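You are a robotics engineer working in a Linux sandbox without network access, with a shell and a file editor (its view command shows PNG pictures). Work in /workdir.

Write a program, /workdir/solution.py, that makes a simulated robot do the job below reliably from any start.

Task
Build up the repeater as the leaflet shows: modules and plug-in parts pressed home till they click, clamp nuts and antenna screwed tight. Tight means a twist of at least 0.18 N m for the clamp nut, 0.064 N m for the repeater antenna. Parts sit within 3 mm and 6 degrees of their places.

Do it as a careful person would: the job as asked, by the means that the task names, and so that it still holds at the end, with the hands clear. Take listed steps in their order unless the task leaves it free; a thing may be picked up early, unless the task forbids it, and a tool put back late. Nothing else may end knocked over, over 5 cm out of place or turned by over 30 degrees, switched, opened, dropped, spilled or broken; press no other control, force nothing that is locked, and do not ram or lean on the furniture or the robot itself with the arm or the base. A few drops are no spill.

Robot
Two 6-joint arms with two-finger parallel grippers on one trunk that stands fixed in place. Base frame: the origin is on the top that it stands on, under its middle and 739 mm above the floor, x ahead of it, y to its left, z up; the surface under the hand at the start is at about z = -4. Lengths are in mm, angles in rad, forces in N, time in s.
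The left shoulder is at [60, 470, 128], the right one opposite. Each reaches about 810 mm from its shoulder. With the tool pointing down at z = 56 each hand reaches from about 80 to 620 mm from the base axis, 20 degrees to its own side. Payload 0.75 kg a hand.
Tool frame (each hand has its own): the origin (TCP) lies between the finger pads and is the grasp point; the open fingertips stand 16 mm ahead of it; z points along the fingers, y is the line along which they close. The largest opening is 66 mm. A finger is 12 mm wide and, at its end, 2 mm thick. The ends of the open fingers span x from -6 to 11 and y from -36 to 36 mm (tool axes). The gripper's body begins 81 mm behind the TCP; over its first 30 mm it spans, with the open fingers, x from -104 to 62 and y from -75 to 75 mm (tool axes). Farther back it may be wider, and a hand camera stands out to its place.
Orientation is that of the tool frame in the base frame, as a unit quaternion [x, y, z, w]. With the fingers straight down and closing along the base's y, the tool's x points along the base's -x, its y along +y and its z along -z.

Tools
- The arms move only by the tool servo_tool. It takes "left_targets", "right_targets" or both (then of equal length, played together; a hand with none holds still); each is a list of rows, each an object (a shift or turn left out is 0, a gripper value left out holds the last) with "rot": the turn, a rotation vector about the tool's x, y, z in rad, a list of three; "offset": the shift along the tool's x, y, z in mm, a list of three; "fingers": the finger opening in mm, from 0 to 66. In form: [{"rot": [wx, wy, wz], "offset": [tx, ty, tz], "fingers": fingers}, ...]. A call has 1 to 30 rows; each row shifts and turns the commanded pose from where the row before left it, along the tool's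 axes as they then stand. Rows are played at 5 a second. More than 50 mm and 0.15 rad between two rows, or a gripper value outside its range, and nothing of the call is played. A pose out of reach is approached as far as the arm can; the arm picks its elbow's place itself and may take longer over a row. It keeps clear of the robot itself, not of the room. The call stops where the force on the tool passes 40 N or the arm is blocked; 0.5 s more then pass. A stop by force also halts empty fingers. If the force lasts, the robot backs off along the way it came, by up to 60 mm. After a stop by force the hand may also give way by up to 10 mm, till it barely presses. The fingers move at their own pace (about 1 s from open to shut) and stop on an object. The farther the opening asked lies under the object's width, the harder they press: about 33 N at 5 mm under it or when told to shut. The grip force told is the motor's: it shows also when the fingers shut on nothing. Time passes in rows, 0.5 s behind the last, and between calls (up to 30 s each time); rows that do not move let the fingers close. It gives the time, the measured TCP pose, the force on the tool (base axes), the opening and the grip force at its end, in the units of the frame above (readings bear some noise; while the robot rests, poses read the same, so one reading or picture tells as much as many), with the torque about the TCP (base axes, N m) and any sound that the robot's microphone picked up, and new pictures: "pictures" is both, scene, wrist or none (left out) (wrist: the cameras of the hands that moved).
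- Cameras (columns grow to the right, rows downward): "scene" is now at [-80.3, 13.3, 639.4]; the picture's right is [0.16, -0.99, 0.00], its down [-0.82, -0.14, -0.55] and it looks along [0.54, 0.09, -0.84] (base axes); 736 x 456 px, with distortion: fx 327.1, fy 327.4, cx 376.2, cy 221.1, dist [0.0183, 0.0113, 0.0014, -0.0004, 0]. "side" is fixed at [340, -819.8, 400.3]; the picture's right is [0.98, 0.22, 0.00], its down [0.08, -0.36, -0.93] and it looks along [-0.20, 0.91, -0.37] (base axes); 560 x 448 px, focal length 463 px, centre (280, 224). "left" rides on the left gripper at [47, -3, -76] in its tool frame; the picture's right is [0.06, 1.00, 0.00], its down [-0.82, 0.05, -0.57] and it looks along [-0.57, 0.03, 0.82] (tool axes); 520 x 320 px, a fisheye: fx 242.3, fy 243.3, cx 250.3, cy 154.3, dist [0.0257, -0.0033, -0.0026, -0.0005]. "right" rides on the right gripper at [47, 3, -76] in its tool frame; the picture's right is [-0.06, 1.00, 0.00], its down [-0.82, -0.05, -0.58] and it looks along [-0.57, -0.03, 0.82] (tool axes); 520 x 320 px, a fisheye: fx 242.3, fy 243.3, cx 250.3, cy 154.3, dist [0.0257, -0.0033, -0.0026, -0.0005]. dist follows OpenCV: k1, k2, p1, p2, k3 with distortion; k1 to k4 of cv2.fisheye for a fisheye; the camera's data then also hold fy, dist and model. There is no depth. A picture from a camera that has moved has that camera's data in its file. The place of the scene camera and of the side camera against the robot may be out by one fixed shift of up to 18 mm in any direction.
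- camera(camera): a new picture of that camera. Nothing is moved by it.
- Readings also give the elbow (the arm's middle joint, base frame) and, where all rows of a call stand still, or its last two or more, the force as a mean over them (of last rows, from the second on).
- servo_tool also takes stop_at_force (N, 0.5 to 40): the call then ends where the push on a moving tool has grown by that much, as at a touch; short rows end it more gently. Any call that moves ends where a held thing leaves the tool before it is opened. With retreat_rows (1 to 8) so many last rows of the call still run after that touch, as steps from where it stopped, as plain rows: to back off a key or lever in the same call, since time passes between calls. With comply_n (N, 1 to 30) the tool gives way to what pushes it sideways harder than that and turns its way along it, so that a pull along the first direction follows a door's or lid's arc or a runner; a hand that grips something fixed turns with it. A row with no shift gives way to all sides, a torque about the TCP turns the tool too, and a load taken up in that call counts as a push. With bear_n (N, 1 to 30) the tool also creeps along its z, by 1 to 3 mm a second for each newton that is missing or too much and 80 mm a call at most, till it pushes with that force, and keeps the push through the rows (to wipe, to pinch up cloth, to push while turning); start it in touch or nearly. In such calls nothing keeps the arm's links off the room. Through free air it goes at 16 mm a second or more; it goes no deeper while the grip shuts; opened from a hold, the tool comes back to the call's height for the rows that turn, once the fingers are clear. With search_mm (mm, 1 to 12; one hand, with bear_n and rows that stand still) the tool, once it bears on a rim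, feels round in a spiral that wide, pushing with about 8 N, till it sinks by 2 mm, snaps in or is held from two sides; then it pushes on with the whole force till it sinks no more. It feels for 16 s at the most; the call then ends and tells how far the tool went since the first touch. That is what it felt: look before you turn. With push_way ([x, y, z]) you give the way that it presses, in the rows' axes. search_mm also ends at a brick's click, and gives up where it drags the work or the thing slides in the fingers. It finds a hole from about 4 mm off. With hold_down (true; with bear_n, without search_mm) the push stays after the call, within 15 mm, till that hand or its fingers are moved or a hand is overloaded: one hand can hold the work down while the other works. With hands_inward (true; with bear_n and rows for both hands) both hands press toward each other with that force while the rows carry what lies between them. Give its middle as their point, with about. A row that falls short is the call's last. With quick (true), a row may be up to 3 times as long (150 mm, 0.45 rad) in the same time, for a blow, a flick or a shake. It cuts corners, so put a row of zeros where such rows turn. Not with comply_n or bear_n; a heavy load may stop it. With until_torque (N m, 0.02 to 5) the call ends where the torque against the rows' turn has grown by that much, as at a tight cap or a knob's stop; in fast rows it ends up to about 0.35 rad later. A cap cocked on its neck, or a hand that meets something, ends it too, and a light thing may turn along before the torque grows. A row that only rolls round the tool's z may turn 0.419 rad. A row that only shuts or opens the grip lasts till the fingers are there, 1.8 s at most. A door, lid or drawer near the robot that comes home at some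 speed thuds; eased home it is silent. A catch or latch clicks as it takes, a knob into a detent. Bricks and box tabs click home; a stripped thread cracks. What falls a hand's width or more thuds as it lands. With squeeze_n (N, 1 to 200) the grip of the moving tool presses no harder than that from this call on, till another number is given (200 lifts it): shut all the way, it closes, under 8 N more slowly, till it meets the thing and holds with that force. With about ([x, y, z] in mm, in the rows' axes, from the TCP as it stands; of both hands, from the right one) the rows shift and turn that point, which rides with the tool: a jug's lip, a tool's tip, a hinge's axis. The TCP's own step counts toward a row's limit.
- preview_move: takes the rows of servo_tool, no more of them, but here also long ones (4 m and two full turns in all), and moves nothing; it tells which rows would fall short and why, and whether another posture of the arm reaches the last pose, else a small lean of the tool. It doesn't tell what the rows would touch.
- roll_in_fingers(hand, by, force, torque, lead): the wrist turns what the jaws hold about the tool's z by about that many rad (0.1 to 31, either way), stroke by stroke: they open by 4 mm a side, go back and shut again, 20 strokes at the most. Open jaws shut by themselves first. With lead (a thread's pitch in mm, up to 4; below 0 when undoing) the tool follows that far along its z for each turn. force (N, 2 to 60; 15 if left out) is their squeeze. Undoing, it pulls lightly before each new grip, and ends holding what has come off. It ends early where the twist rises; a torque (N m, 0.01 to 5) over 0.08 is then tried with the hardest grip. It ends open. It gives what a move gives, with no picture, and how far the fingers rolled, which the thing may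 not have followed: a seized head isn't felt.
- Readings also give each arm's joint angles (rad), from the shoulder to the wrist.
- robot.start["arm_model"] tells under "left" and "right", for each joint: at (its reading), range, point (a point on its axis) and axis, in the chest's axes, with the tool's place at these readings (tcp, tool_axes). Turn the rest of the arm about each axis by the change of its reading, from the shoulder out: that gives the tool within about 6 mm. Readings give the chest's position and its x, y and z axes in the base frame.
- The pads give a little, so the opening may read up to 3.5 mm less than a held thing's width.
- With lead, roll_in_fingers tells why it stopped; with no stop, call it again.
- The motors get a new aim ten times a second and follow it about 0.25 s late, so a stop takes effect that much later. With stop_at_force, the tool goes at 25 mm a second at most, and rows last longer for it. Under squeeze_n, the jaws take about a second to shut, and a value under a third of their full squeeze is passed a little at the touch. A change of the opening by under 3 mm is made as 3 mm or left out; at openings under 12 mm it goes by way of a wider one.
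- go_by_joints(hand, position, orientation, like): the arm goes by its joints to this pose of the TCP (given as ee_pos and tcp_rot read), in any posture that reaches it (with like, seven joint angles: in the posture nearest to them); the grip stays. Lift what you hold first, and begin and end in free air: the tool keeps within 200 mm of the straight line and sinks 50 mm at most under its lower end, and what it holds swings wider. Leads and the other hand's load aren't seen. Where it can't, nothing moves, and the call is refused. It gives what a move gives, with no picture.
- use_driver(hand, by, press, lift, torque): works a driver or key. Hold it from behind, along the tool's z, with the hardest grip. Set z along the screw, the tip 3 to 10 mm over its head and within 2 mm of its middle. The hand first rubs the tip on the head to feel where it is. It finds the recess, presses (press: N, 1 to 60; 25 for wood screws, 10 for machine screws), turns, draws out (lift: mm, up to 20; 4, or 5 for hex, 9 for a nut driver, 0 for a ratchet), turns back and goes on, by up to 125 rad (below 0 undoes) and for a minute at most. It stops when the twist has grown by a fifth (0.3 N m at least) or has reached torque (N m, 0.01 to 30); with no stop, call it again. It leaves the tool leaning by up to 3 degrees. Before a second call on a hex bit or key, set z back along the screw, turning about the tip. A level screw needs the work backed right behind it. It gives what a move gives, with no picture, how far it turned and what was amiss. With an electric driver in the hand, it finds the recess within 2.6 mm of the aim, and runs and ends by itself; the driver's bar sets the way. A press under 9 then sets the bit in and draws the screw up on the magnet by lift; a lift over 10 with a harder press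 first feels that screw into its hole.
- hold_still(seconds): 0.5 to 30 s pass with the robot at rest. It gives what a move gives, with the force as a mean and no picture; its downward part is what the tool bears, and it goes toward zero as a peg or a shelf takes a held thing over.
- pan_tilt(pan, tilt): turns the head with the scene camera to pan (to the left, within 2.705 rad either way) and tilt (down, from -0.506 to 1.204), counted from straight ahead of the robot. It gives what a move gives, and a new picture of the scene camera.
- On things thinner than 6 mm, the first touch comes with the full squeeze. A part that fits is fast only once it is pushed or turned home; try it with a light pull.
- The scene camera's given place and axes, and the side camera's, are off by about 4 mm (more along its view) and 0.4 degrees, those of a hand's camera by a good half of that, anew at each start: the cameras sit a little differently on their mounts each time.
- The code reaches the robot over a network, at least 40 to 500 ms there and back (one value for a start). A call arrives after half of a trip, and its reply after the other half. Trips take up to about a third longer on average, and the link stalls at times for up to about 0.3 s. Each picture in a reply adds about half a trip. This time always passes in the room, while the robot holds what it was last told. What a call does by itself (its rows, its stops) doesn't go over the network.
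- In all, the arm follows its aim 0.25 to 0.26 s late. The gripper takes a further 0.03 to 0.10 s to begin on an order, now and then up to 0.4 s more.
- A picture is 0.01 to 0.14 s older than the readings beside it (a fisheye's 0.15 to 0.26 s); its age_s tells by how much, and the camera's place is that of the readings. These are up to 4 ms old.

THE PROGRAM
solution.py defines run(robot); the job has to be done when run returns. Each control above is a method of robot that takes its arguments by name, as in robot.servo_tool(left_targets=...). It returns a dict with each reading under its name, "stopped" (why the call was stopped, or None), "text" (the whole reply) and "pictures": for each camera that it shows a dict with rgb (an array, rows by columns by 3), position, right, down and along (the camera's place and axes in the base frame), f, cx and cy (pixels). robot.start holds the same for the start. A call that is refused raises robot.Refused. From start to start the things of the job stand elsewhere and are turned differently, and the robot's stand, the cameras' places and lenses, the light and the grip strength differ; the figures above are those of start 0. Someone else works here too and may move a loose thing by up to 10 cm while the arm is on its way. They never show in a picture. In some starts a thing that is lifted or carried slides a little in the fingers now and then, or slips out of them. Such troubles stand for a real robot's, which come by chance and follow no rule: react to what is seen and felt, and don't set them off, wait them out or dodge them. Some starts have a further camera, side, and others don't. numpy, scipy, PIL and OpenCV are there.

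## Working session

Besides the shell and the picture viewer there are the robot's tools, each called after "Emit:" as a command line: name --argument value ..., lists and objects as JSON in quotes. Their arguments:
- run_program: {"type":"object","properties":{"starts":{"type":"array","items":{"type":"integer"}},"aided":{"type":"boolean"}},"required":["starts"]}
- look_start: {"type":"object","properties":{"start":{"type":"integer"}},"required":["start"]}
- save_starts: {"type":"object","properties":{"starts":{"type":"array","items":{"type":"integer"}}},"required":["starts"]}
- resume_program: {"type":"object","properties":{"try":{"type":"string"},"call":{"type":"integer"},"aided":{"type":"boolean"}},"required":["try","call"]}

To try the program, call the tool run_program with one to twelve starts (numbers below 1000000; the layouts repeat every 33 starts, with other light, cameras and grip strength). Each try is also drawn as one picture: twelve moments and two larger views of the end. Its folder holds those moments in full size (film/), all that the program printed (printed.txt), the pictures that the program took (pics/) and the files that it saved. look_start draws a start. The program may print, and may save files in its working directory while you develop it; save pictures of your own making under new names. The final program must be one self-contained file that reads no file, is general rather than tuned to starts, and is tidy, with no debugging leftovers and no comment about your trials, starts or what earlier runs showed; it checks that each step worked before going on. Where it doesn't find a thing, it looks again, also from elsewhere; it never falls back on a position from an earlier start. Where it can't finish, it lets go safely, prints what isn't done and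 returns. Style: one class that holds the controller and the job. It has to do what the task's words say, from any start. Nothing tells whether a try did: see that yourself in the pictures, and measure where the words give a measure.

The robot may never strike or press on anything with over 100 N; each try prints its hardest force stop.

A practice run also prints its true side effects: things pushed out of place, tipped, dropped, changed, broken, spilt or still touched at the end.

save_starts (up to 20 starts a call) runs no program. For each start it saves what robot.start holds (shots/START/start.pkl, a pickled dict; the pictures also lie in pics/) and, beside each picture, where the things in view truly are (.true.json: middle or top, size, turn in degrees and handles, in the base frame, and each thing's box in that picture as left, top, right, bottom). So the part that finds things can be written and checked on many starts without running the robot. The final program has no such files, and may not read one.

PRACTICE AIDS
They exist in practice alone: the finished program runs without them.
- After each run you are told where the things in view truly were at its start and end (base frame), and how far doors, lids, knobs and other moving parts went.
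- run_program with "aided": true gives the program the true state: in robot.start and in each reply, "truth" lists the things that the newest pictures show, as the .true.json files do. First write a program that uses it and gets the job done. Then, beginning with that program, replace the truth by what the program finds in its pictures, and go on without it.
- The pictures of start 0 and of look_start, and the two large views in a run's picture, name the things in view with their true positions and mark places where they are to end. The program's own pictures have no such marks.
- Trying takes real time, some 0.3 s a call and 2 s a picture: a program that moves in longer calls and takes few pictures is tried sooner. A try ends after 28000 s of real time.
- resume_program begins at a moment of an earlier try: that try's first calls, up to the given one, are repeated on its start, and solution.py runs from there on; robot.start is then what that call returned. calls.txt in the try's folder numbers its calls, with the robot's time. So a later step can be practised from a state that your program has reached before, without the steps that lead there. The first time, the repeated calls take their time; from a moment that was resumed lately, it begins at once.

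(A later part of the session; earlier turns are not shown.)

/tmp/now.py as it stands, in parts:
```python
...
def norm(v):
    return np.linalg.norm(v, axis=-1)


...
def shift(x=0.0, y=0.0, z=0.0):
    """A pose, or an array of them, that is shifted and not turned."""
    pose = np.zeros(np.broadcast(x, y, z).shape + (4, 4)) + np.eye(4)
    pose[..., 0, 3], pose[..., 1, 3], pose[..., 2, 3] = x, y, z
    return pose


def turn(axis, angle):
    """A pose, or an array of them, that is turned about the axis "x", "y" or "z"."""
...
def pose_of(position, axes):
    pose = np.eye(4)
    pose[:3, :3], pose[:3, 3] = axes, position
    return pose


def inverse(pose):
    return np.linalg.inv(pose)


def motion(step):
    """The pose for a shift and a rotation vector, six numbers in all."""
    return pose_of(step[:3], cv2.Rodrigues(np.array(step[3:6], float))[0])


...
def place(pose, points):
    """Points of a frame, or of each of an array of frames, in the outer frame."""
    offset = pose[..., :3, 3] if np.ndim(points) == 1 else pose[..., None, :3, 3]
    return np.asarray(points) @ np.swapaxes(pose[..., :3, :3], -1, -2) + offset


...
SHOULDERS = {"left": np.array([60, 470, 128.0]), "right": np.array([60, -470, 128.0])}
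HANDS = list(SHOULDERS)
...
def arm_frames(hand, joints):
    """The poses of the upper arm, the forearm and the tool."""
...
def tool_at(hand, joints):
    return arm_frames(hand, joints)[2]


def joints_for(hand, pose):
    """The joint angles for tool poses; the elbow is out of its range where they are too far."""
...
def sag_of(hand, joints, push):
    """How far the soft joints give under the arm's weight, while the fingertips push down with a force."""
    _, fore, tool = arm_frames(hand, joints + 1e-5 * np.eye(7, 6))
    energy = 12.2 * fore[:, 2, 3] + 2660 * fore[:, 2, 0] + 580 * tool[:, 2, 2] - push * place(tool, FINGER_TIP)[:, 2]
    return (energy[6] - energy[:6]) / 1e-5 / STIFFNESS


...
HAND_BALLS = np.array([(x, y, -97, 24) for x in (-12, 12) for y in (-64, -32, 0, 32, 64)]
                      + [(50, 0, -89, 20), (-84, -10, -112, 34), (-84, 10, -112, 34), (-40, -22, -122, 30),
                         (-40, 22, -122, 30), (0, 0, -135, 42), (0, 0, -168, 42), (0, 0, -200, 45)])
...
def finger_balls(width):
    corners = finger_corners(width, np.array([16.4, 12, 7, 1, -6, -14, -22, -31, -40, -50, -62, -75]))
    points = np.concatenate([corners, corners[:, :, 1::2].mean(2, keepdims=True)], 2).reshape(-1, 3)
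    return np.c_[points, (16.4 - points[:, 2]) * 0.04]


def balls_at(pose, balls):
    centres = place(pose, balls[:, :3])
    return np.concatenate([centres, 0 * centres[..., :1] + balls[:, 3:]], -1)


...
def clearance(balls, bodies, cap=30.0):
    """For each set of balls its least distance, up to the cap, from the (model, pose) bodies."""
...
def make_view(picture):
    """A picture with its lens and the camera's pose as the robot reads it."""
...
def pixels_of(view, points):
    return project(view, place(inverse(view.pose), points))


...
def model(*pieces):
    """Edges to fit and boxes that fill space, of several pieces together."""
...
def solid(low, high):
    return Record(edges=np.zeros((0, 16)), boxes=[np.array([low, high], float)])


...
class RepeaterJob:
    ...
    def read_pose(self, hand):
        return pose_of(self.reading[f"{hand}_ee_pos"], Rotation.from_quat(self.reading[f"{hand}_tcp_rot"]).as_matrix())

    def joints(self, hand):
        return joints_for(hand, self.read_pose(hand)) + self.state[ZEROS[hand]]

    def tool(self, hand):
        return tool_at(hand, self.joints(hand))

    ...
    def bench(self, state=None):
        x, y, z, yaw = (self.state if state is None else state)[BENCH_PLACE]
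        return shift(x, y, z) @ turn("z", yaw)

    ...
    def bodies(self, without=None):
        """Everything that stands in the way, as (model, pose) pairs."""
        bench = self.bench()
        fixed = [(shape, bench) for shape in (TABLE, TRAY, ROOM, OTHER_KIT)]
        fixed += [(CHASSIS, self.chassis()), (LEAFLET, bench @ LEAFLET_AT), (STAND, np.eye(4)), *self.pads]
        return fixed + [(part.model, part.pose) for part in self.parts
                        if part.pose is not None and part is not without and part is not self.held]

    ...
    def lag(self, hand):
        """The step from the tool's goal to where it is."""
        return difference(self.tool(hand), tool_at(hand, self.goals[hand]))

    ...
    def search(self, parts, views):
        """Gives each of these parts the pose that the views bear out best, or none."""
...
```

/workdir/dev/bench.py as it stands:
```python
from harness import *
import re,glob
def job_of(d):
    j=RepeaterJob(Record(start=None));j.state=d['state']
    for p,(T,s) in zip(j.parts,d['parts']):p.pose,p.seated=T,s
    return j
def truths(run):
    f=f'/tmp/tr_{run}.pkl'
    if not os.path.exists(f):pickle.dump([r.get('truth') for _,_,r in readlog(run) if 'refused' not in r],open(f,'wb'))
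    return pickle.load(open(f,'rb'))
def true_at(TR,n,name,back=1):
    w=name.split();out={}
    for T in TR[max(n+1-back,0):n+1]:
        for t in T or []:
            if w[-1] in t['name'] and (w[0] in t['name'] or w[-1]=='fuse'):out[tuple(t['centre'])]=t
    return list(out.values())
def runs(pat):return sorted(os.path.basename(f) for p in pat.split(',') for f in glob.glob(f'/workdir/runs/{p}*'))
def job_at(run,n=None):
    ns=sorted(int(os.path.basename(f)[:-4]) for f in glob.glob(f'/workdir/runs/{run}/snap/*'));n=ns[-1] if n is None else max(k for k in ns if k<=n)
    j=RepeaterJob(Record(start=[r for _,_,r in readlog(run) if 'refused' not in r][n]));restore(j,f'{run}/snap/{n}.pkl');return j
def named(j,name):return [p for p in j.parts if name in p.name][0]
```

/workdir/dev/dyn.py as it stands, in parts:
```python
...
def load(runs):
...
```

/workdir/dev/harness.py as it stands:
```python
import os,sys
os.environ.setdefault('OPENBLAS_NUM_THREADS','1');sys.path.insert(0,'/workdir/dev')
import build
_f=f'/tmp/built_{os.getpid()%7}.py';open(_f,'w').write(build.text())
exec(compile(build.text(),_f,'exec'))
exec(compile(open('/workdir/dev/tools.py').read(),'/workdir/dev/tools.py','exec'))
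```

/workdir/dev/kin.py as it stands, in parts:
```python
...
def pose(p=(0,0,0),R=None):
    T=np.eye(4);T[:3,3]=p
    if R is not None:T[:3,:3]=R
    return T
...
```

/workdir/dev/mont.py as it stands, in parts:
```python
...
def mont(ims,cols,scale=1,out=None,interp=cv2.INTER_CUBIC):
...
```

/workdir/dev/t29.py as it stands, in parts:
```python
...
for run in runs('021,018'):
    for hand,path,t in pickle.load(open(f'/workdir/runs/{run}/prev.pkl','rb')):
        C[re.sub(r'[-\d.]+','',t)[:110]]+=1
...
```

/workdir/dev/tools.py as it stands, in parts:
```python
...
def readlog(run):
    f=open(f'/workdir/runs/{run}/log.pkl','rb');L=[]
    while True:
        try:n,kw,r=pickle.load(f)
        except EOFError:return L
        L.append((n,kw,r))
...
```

```bash
cd /workdir/dev && cat > t27.py <<'E'
from bench import *
L=[x for x in readlog('020_start100') if 'refused' not in x[2]]
for n in (152,153,154,155,161,169,177,179):
    r=L[n][2];print(n,r['left_contact_force'],r['left_wrist_torque'])
mont([pic(L[n][2],'left')['rgb'][...,::-1].copy() for n in (152,153)],2,.8,'/workdir/v/a.png')
for row in L[153][1]['left_targets'][-5:]:print({k:np.round(v,2) for k,v in row.items()})
E
python t27.py
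```

```text
152 [5.4, 0.2, -0.4] [-0.04, -0.12, 0.05]
153 [2.6, -9.7, 24.0] [-0.38, 0.85, 0.35]
154 [0.3, 1.4, -2.3] [-0.01, 0.23, -0.05]
155 [-2.1, -6.7, 12.2] [-0.06, 0.19, 0.23]
161 [13.9, 0.1, 14.1] [-0.36, 0.51, 0.29]
169 [7.0, -6.7, 22.8] [-0.37, 0.88, 0.35]
177 [7.6, -6.9, 23.0] [-0.37, 0.82, 0.31]
179 [3.0, 0.0, 3.5] [0.08, 0.21, 0.02]
{'offset': array([ 2.25,  1.49, -2.01]), 'rot': array([-0.03, -0.04,  0.06])}
{'offset': array([ 2.27,  1.48, -2.23]), 'rot': array([-0.03, -0.04,  0.06])}
{'offset': array([ 2.3 ,  1.47, -2.44]), 'rot': array([-0.04, -0.04,  0.06])}
{}
{}
```

View /workdir/v/a.png

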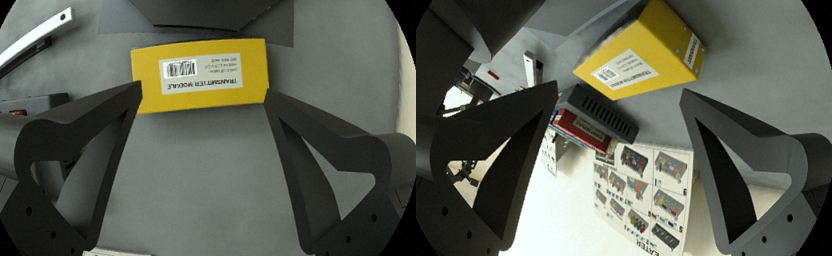

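```bash
cd /workdir/dev && cat > t27.py <<'E'
from bench import *
L=[x for x in readlog('020_start100') if 'refused' not in x[2]]
j=job_at('020_start100',152);BB=np.r_[HAND_BALLS,finger_balls(66)]
for n in (153,161,155,162,170,178,179,184,185):
    j.reading=L[n][2];up,fo,T=arm_frames('left',j.joints('left'));b=balls_at(T,BB);W=shift(*SHOULDERS['left'])@turn('z',j.joints('left')[0]);u=place(inverse(W),b[:,:3]);d=norm(u[:,:2])-b[:,3]
    k=d[:len(HAND_BALLS)].argmin();f=len(HAND_BALLS)+d[len(HAND_BALLS):].argmin();lo=b[:,2].argmin()
    print(n,j.reading['left_contact_force'],j.reading['left_wrist_torque'],'tcp',place(inverse(W),T[:3,3]).round(),'| hand',BB[k],u[k].round(),d[k].round(),'| fing',BB[f,:3].round(),u[f].round(),d[f].round(),'low',u[lo].round(),[round(float(clearance(b,[x],99))) for x in j.bodies()][:11])
E
python t27.py; ls ../runs/020_start100/film | head -20
```

```text
153 [2.6, -9.7, 24.0] [-0.38, 0.85, 0.35] tcp [126. -94. -44.] | hand [ 12. -64. -97.  24.] [122. -16.  43.] 99.0 | fing [ 23. -53. -40.] [103. -38.  -8.] 108.0 low [ 148. -108.  -74.] [54, 99, 70, 99, 99, 99, 28, 99, 99, 99, 24]
161 [13.9, 0.1, 14.1] [-0.36, 0.51, 0.29] tcp [135. -95. -43.] | hand [ 12. -64. -97.  24.] [128. -16.  42.] 105.0 | fing [ 23. -53. -40.] [111. -38. -10.] 115.0 low [ 158. -109.  -72.] [55, 99, 65, 99, 99, 99, 34, 99, 99, 99, 31]
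155 [-2.1, -6.7, 12.2] [-0.06, 0.19, 0.23] tcp [126.  65. -44.] | hand [ 12.  64. -97.  24.] [98. 25. 63.] 77.0 | fing [ 28.  54. -50.] [89. 25. 13.] 89.0 low [152.  61. -74.] [54, 99, 99, 99, 66, 99, 18, 67, 95, 99, 29]
162 [3.0, 2.5, -0.5] [0.03, -0.1, 0.05] tcp [123. -33. -45.] | hand [ 12. -64. -97.  24.] [126. -49.  70.] 111.0 | fing [ 10. -37.  12.] [ 89. -51. -36.] 103.0 low [137. -13. -76.] [52, 99, 99, 99, 99, 99, 33, 99, 99, 99, 19]
170 [3.5, 4.2, 2.2] [-0.08, -0.13, 0.08] tcp [124. -30. -46.] | hand [ 12. -64. -97.  24.] [124. -48.  70.] 109.0 | fing [ 28. -54. -50.] [ 97. -36.  28.] 101.0 low [139. -11. -76.] [51, 99, 99, 99, 99, 99, 32, 99, 99, 99, 19]
178 [-1.1, 0.6, 0.5] [-0.1, -0.18, 0.06] tcp [131.  -9. -41.] | hand [ 50.   0. -89.  20.] [136.  20.  57.] 118.0 | fing [  9. -35.  16.] [102. -36. -41.] 108.0 low [138.  20. -65.] [63, 99, 99, 99, 99, 99, 38, 99, 99, 99, 30]
179 [3.0, 0.0, 3.5] [0.08, 0.21, 0.02] tcp [129.  53. -25.] | hand [ 12.  64. -97.  24.] [60. 31. 67.] 44.0 | fing [ 24.  54. -75.] [68. 23. 42.] 68.0 low [162.  41. -44.] [83, 99, 99, 99, 92, 99, 8, 99, 99, 99, 52]
184 [9.0, 11.4, 0.2] [0.27, 0.04, -0.21] tcp [141. -90. -47.] | hand [-12. -64. -97.  24.] [129. -27.  52.] 108.0 | fing [ 21. -51. -31.] [116. -37. -22.] 120.0 low [ 165. -106.  -74.] [54, 99, 61, 99, 99, 99, 28, 99, 99, 99, 38]
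185 [4.5, 2.0, 0.7] [-0.17, 0.09, -0.07] tcp [125. -37. -31.] | hand [ 50.   0. -89.  20.] [137.  14.  57.] 118.0 | fing [  9. -35.  16.] [ 92. -58. -25.] 109.0 low [136. -16. -61.] [66, 99, 99, 99, 99, 99, 44, 99, 99, 99, 34]
00_0s.png
01_28s.png
02_59s.png
03_100s.png
04_130s.png
05_168s.png
06_204s.png
07_265s.png
08_336s.png
09_417s.png
10_524s.png
11_616s.png
```

View /workdir/start0/pics/000_side.png

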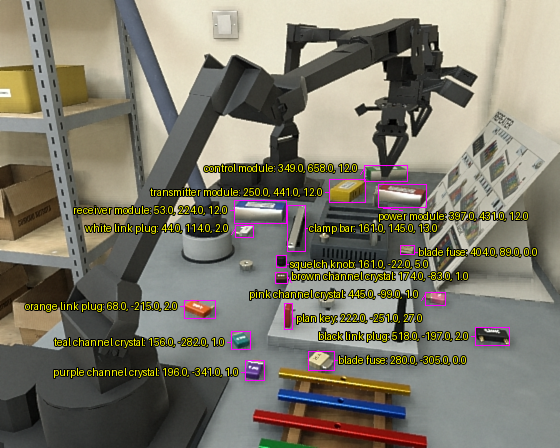

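```bash
cd /workdir/dev && cat > t31.py <<'E'
# calls with large joint lag in free air
from bench import *
for run in runs(sys.argv[1]):
  L=[x for x in readlog(run) if 'refused' not in x[2]];j=job_at(run);T={}
  for n,(nm,kw,r) in enumerate(L):
    if 'left_ee_pos' not in r:continue
    j.reading=r
    for h in HANDS:
        if nm=='go_by_joints' and kw['hand']==h:T[h]=pose_of(kw['position'],Rotation.from_quat(kw['orientation']).as_matrix())
        for row in kw.get(h+'_targets',[]):T[h]=T[h]@motion(np.r_[row.get('offset',[0,0,0]),row.get('rot',[0,0,0])])
        if r['stopped']:T[h]=j.read_pose(h)
        rows=kw.get(h+'_targets',[])
        if len(rows)>9 and sum(norm(np.array(x.get('offset',[0]))) for x in rows)>70 and 'out of reach' not in r['text']:
            q=joints_for(h,j.read_pose(h));lag=(q-joints_for(h,T[h])-sag_of(h,q,0))*1e3
            if norm(np.array(r[h+'_contact_force']))>13:print(run[9:],n,h,q,lag.round(),r[h+'_contact_force'])
E
python t31.py 020 | head -50
```

```text
100 7 right [ 1.05  0.45  1.01 -0.    1.65 -0.79] [ -3. -18.  16.  -1.  -5.   4.] [-6.2, -13.3, -5.9]
100 8 right [ 1.18  0.67  0.64 -0.28  1.54 -2.3 ] [ -3. -16.   8.   4.   0.   4.] [-7.6, -18.6, -7.7]
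100 10 right [ 0.9   0.37  1.13 -0.31  1.9  -0.86] [-7. 11. -6.  4. -5. -5.] [10.9, 12.6, 3.2]
100 153 left [ 1.1  -0.16  2.49 -0.54  1.53  2.09] [-26. -11.  14. -32.  26. -90.] [2.6, -9.7, 24.0]
100 161 left [ 1.12 -0.16  2.47 -0.55  1.52  2.12] [-15. -11.  -7. -47.   9. -66.] [13.9, 0.1, 14.1]
100 169 left [ 1.11 -0.17  2.49 -0.55  1.52  2.09] [-23. -15.   1. -37.  23. -99.] [7.0, -6.7, 22.8]
100 177 left [ 1.11 -0.16  2.48 -0.55  1.53  2.09] [-25. -12.  -3. -38.  25. -93.] [7.6, -6.9, 23.0]
100 184 left [ 1.14 -0.16  2.46 -0.52  1.49  2.21] [ 133.  395. -104. -104.  104.  303.] [9.0, 11.4, 0.2]
136 13 left [-0.98  0.59  0.8  -0.42  1.83 -1.41] [  3. -14.   5.  -1.  -3.   8.] [-10.2, 14.4, -6.7]
136 14 left [-0.97  0.56  0.87 -0.03  1.61  0.56] [ -2.  17. -12.  -3.  12.  -3.] [8.4, -12.4, 3.9]
136 15 left [-0.97  0.52  0.93  0.3   1.42  2.2 ] [-2. 15. -8. -4.  4. -6.] [10.8, -16.4, 4.8]
136 18 left [-0.46  0.41  1.11  0.23  1.93  0.7 ] [ -1. -16.   9.  -2.  -2.  -3.] [-11.5, 5.5, -3.5]
136 90 left [-0.72  0.75  0.83 -0.41  1.89  2.32] [  7. -22.  24.  -1.  -9.   3.] [-12.7, 10.9, -5.8]
136 163 left [-1.21  0.62  1.14  0.68  1.22 -1.43] [  1. -19.  23.  -3.  -8.   5.] [-5.4, 14.9, -4.5]
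136 186 left [-1.01  0.44  1.32 -0.02  1.35 -1.04] [ -6. -20.  19.  -0.  -3.  -1.] [-6.6, 10.6, -3.7]
136 187 left [-0.84  0.67  0.91 -0.02  1.53  0.69] [ -2. -30.  37.  -3. -18.  -6.] [-11.8, 13.1, -4.7]
136 206 right [ 1.26  0.75  1.05 -0.02  1.4  -0.23] [ -5. -19.  12.  -1.  -6.  -3.] [-5.2, -14.8, -1.2]
136 308 right [ 1.27  0.48  1.12 -0.07  1.55 -0.28] [  0. -17.  10.   1.  -0.   3.] [-3.4, -13.1, -3.8]
136 309 right [ 0.88  0.75  0.73 -0.09  1.62 -2.53] [  1. -21.  13.  -1.  -3.   4.] [-10.6, -12.8, -5.3]
136 389 right [ 1.31  0.76  1.04 -0.05  1.83 -0.  ] [ -2. -16.   8.  -0.  -5.   2.] [-3.9, -13.3, 0.0]
136 393 left [-1.13  0.87  0.87 -0.5   1.59  2.03] [  1. -16.   8.   3.   1.   0.] [-5.9, 14.4, 0.9]
136 457 left [-1.09  0.86  0.95 -0.59  1.64  2.14] [  1. -19.  11.   7.   1.   1.] [-7.1, 12.4, 0.4]
136 462 left [-1.08  0.12  1.19  0.69  1.54  1.64] [-3. -2. 15.  2. -7. -8.] [6.0, -11.0, 6.7]
136 549 right [ 0.57  0.86  0.6  -0.12  1.36 -2.82] [  1. -27.  25.  -2. -10.   4.] [-12.7, -7.6, -2.9]
136 551 right [ 0.47  0.54  0.73  0.33  1.29 -0.21] [  2.  18. -12.  -3.   7.  -4.] [18.7, 9.3, 7.8]
136 553 right [0.39 0.69 1.05 0.68 0.94 0.34] [ 0. 14. -4. -8. -2. 10.] [16.2, 6.4, -0.7]
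136 554 right [ 0.4   0.85  1.01  0.61  0.87 -0.95] [  1. -19.   8.  -2.   0.   4.] [-14.4, -5.5, 1.2]
136 567 right [ 1.28  0.98  0.59 -0.9   1.35 -1.73] [ -4. -16.   4.   6.   2.  -0.] [-4.5, -19.4, -0.3]
136 582 left [-0.78  0.92  0.75 -0.27  1.1   0.66] [  1.  -8. -11.   2.  18.  -2.] [-13.3, 13.2, -1.2]
136 585 left [-0.71  0.75  1.2  -0.35  0.86  0.83] [-12.  11. -21.  -6.   9. -11.] [10.7, -11.6, 0.9]
136 588 left [-0.75  0.5   1.37  0.    0.97  1.52] [  1.  16. -22.  -3.  13.  -6.] [10.9, -9.9, -2.1]
136 590 left [-0.93  0.75  0.68  0.4   1.68  1.63] [  0.  -2. -25.  -2.  18.  11.] [-10.6, 15.5, -5.3]
136 596 right [ 0.89  0.75  0.94 -0.27  1.17 -2.45] [ -0. -11.  -6.  -2.  10.  -2.] [-9.5, -12.5, -1.9]
136 600 left [-0.75  0.94  0.7  -0.34  1.17 -2.25] [ -2.  -7. -27.   6.  26.  -9.] [-15.2, 13.1, -1.1]
136 603 left [-0.63  0.71  1.27 -0.44  0.91 -2.01] [-14.   9. -33.  -1.  21. -29.] [12.1, -11.0, 0.8]
136 614 left [-0.64  0.71  1.28 -0.42  0.9  -2.05] [-11.  11. -35.   3.  23. -31.] [11.4, -9.4, 2.4]
136 624 right [ 0.88  0.72  0.99 -0.27  1.15 -2.44] [  1.  -3. -22.  -1.  21.   7.] [-9.8, -12.2, -1.8]
136 628 left [-0.75  0.91  0.77 -0.33  1.14 -2.26] [  1.  -6. -25.   7.  25.  -4.] [-12.8, 12.5, -0.2]
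136 631 left [-0.64  0.7   1.29 -0.44  0.89 -2.02] [-13.  11. -38.  -5.  18. -28.] [10.6, -10.6, 2.4]
136 638 left [-0.7   1.01  0.43 -0.38  1.46 -2.06] [   0.   36. -114.    3.   64.  -24.] [-13.6, 11.3, -1.8]
136 642 left [-0.64  0.69  1.28 -0.43  0.89 -2.02] [-12.   7. -54.  -1.  29. -13.] [10.1, -8.5, 4.5]
136 744 right [ 1.04  0.78  0.76 -0.2   1.31  0.54] [ -4.  26. -21.   6.   5.  -5.] [11.6, 19.7, 0.8]
136 791 right [0.47 0.39 1.14 0.07 1.27 2.99] [ 0. -3. -9.  3.  8. -4.] [-11.2, -5.6, -4.5]
136 797 left [-1.19  0.64  0.67 -0.19  1.94 -0.85] [  8.  22. -79.  -5.  44.  -0.] [-6.8, 16.4, -8.0]
136 801 left [-0.35  0.4   1.07  0.06  1.83  0.41] [ -3.  19. -58.   3.  34.   5.] [-12.3, 4.6, -5.0]
136 817 right [ 0.56  0.56  0.86 -0.35  1.53 -2.15] [  3.  24. -16.   2.   2.  -0.] [11.7, 7.1, 1.6]
136 821 left [-1.03  0.71  0.59 -0.42  2.01 -1.12] [  6.  30. -96. -11.  54. -20.] [-9.9, 15.3, -7.0]
136 827 right [ 0.08  1.09  0.51 -0.83  1.82 -1.3 ] [ -2.  -5. -16.   1.  12.  -8.] [-20.3, -1.8, -0.2]
136 828 right [-0.03  0.42  1.42 -0.46  1.19  0.25] [  4.  18. -14.  -2.  11.  -2.] [14.0, -0.7, -1.1]
136 831 left [-0.73  0.68  0.93 -0.44  1.43 -1.69] [  4.  15. -66.   1.  48.  -8.] [-10.2, 9.7, -1.7]Traceback (most recent call last):
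  File "/workdir/dev/t31.py", line 15, in <module>
    if norm(np.array(r[h+'_contact_force']))>13:print(run[9:],n,h,q,lag.round(),r[h+'_contact_force'])
                                                ~~~~~^^^^^^^^^^^^^^^^^^^^^^^^^^^^^^^^^^^^^^^^^^^^^^^^^
BrokenPipeError: [Errno 32] Broken pipe
```

```bash
cd /workdir/dev && cat > t27.py <<'E'
from bench import *
L=[x for x in readlog('020_start100') if 'refused' not in x[2]]
j=job_at('020_start100',152);j.reading=L[153][2];T=j.tool('left');print(T.round(2));b=balls_at(T,HAND_BALLS)
print(np.c_[b,place(inverse(j.bench()),b[:,:3])][[0,4,10,11,12,17]].round())
ims=[]
for n,(nm,kw,r) in enumerate(L[:8]):
  for c in r['pictures']:
    if c in('scene','side') and (n or c=='side'):
        v=make_view(pic(r,c));im=np.clip(v.rgb[...,::-1],0,255).astype(np.uint8).copy()
        for p,px in zip(b,pixels_of(v,b[:,:3])):cv2.circle(im,tuple(map(int,px)),int(p[3]*v.focal[0]/norm(p[:3]-v.pose[:3,3])),(0,255,0),1)
        for px in pixels_of(v,place(j.bench(),np.array([(-607,y,0) for y in range(-400,368,20)]))):cv2.circle(im,tuple(map(int,px)),2,(0,0,255),-1)
        ims.append(im)
mont(ims,2,1,'/workdir/v/a.png')
E
python t27.py
```

```text
[[ -0.67   0.72   0.17 203.3 ]
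 [  0.45   0.58  -0.68 535.13]
 [ -0.59  -0.38  -0.71  84.28]
 [  0.     0.     0.     1.  ]]
[[ 149.  559.  185.   24. -374. -155.  185.]
 [ 241.  633.  136.   24. -441.  -57.  136.]
 [ 155.  618.  119.   20. -433. -145.  119.]
 [ 234.  568.  217.   34. -377.  -69.  217.]
 [ 248.  579.  210.   34. -387.  -54.  210.]
 [ 170.  671.  227.   45. -485. -126.  227.]]
```

View /workdir/v/a.png

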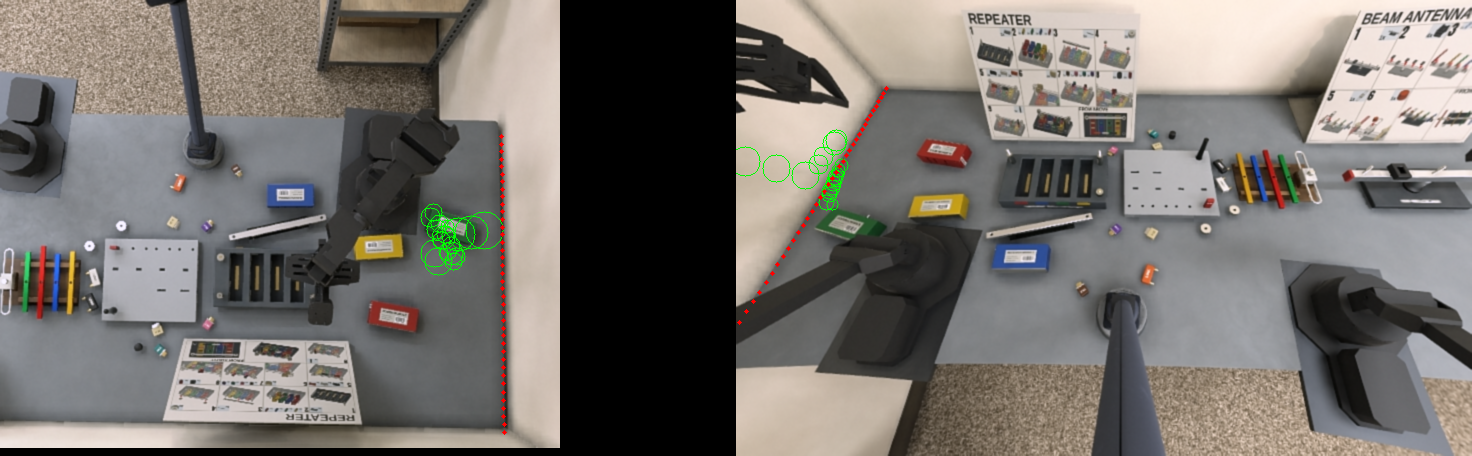

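```bash
cd /workdir/dev && cat > t30.py <<'E'
from bench import *
P=[]
for run in runs('021'):
    for hand,path,t in pickle.load(open(f'/workdir/runs/{run}/prev.pkl','rb')):
        m=re.search(r"short: row (\d+)",t);k=int(m[1])-1 if m else len(path)
        if 'REFUSED' in t or k<8:continue
        P.append((place(tool_at(hand,path[7:k]),finger_balls(66)[:,:3])-SHOULDERS[hand]*(1,1,0)).reshape(-1,3))
P=np.vstack(P);ims=[]
for a,b in((0,30),(30,55),(55,80),(80,100),(100,140),(140,200)):
    im=np.full((360,360,3),255,np.uint8);s=P[(P[:,2]>a)&(P[:,2]<b)&(abs(P[:,:2])<179).all(1)];im[(180-s[:,0]).astype(int),(180-s[:,1]).astype(int)]=0
    im=cv2.erode(im,np.ones((2,2)))
    for r in(50,100):cv2.circle(im,(180,180),r,(0,0,255),1)
    cv2.putText(im,f'{a}-{b}',(3,350),0,.5,(255,0,0));ims.append(im)
mont(ims,6,.62,'/workdir/v/a.png',cv2.INTER_AREA)
E
python t30.py
```

```text
(no output)
```

View /workdir/v/a.png

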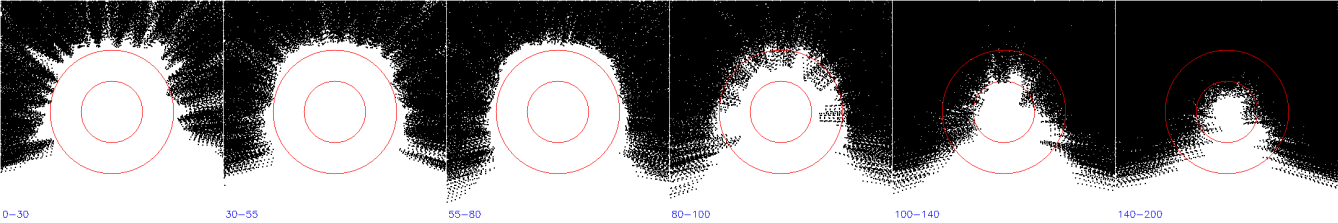

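```bash
cd /workdir/dev && cat > t30.py <<'E'
from bench import *
B=[b for b in pickle.load(open('/tmp/B.pkl','rb')) if b[3]=='021']
B=[b for b in B if norm((tool_at(b[0],b[1])-tool_at(b[0],b[2]))[:3,3])<8]
q=np.array([(a,b) for h,a,b,n in B]);up,fo,T=arm_frames('left',q)
BASE=model(solid((-104,-43,0),(104,43,80)),solid((-43,-104,0),(43,104,80)),solid((-58,-24,0),(58,24,200)),solid((-24,-58,0),(24,58,200)))
bodies=[(BASE,shift(60,470)@turn('z',a)) for a in(0,np.pi/4)]
f=clearance(balls_at(T,finger_balls(66)),bodies);h=clearance(balls_at(T,HAND_BALLS),bodies);r=np.minimum(f,h)
print(np.percentile(r,[0,5,25,50,75,95,99,100],axis=0).T);s=f[:,1]<h[:,1];print(s.sum(),np.percentile(r[s],[0,5,25,50,75,95,99,100],axis=0).T)
for i in np.argsort(-r[:,1])[:8]:print(f[i],h[i],q[i,1],(T[i,1,:3,3]-(60,470,0)).round())
E
python t30.py
```

```text
[[-43.12 -23.95  -4.94   3.86   9.08  13.48  16.77  19.61]
 [-45.25 -26.87 -10.25  -1.65   3.32   7.77  10.64  12.49]]
275 [[-25.36 -13.2    0.77   6.64  10.2   14.29  17.1   19.61]
 [-25.59 -17.53  -4.9    1.1    5.12   9.    11.3   12.49]]
[19.61 12.49] [30. 30.] [-0.72 -0.19  2.56  0.01  1.    1.88] [ 126. -107.   25.]
[17.52 11.62] [30. 30.] [ 1.11  0.03  2.34 -0.38  1.69 -0.15] [123.  83. 100.]
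[12.02 11.45] [30.   24.57] [ 1.3  -0.36  2.47  0.26  1.47  0.89] [-16. 136. 100.]
[13.98 11.25] [30. 30.] [-1.73 -0.2   2.38  0.14  1.57 -2.47] [   6. -133.  100.]
[11.56 10.65] [30. 30.] [-2.11  0.01  2.36  0.34  1.7   0.31] [  -5. -138.  100.]
[17.5 10.5] [30. 30.] [0.75 0.04 2.36 0.16 1.5  0.07] [ 78. 118.  60.]
[15.99 10.18] [30. 30.] [-0.68 -0.33  2.44 -0.18  1.47  2.69] [  83. -113.  100.]
[16.96  9.92] [30.   27.27] [-0.86 -0.17  2.56  0.23  1.04 -2.4 ] [132. -94.  25.]
```

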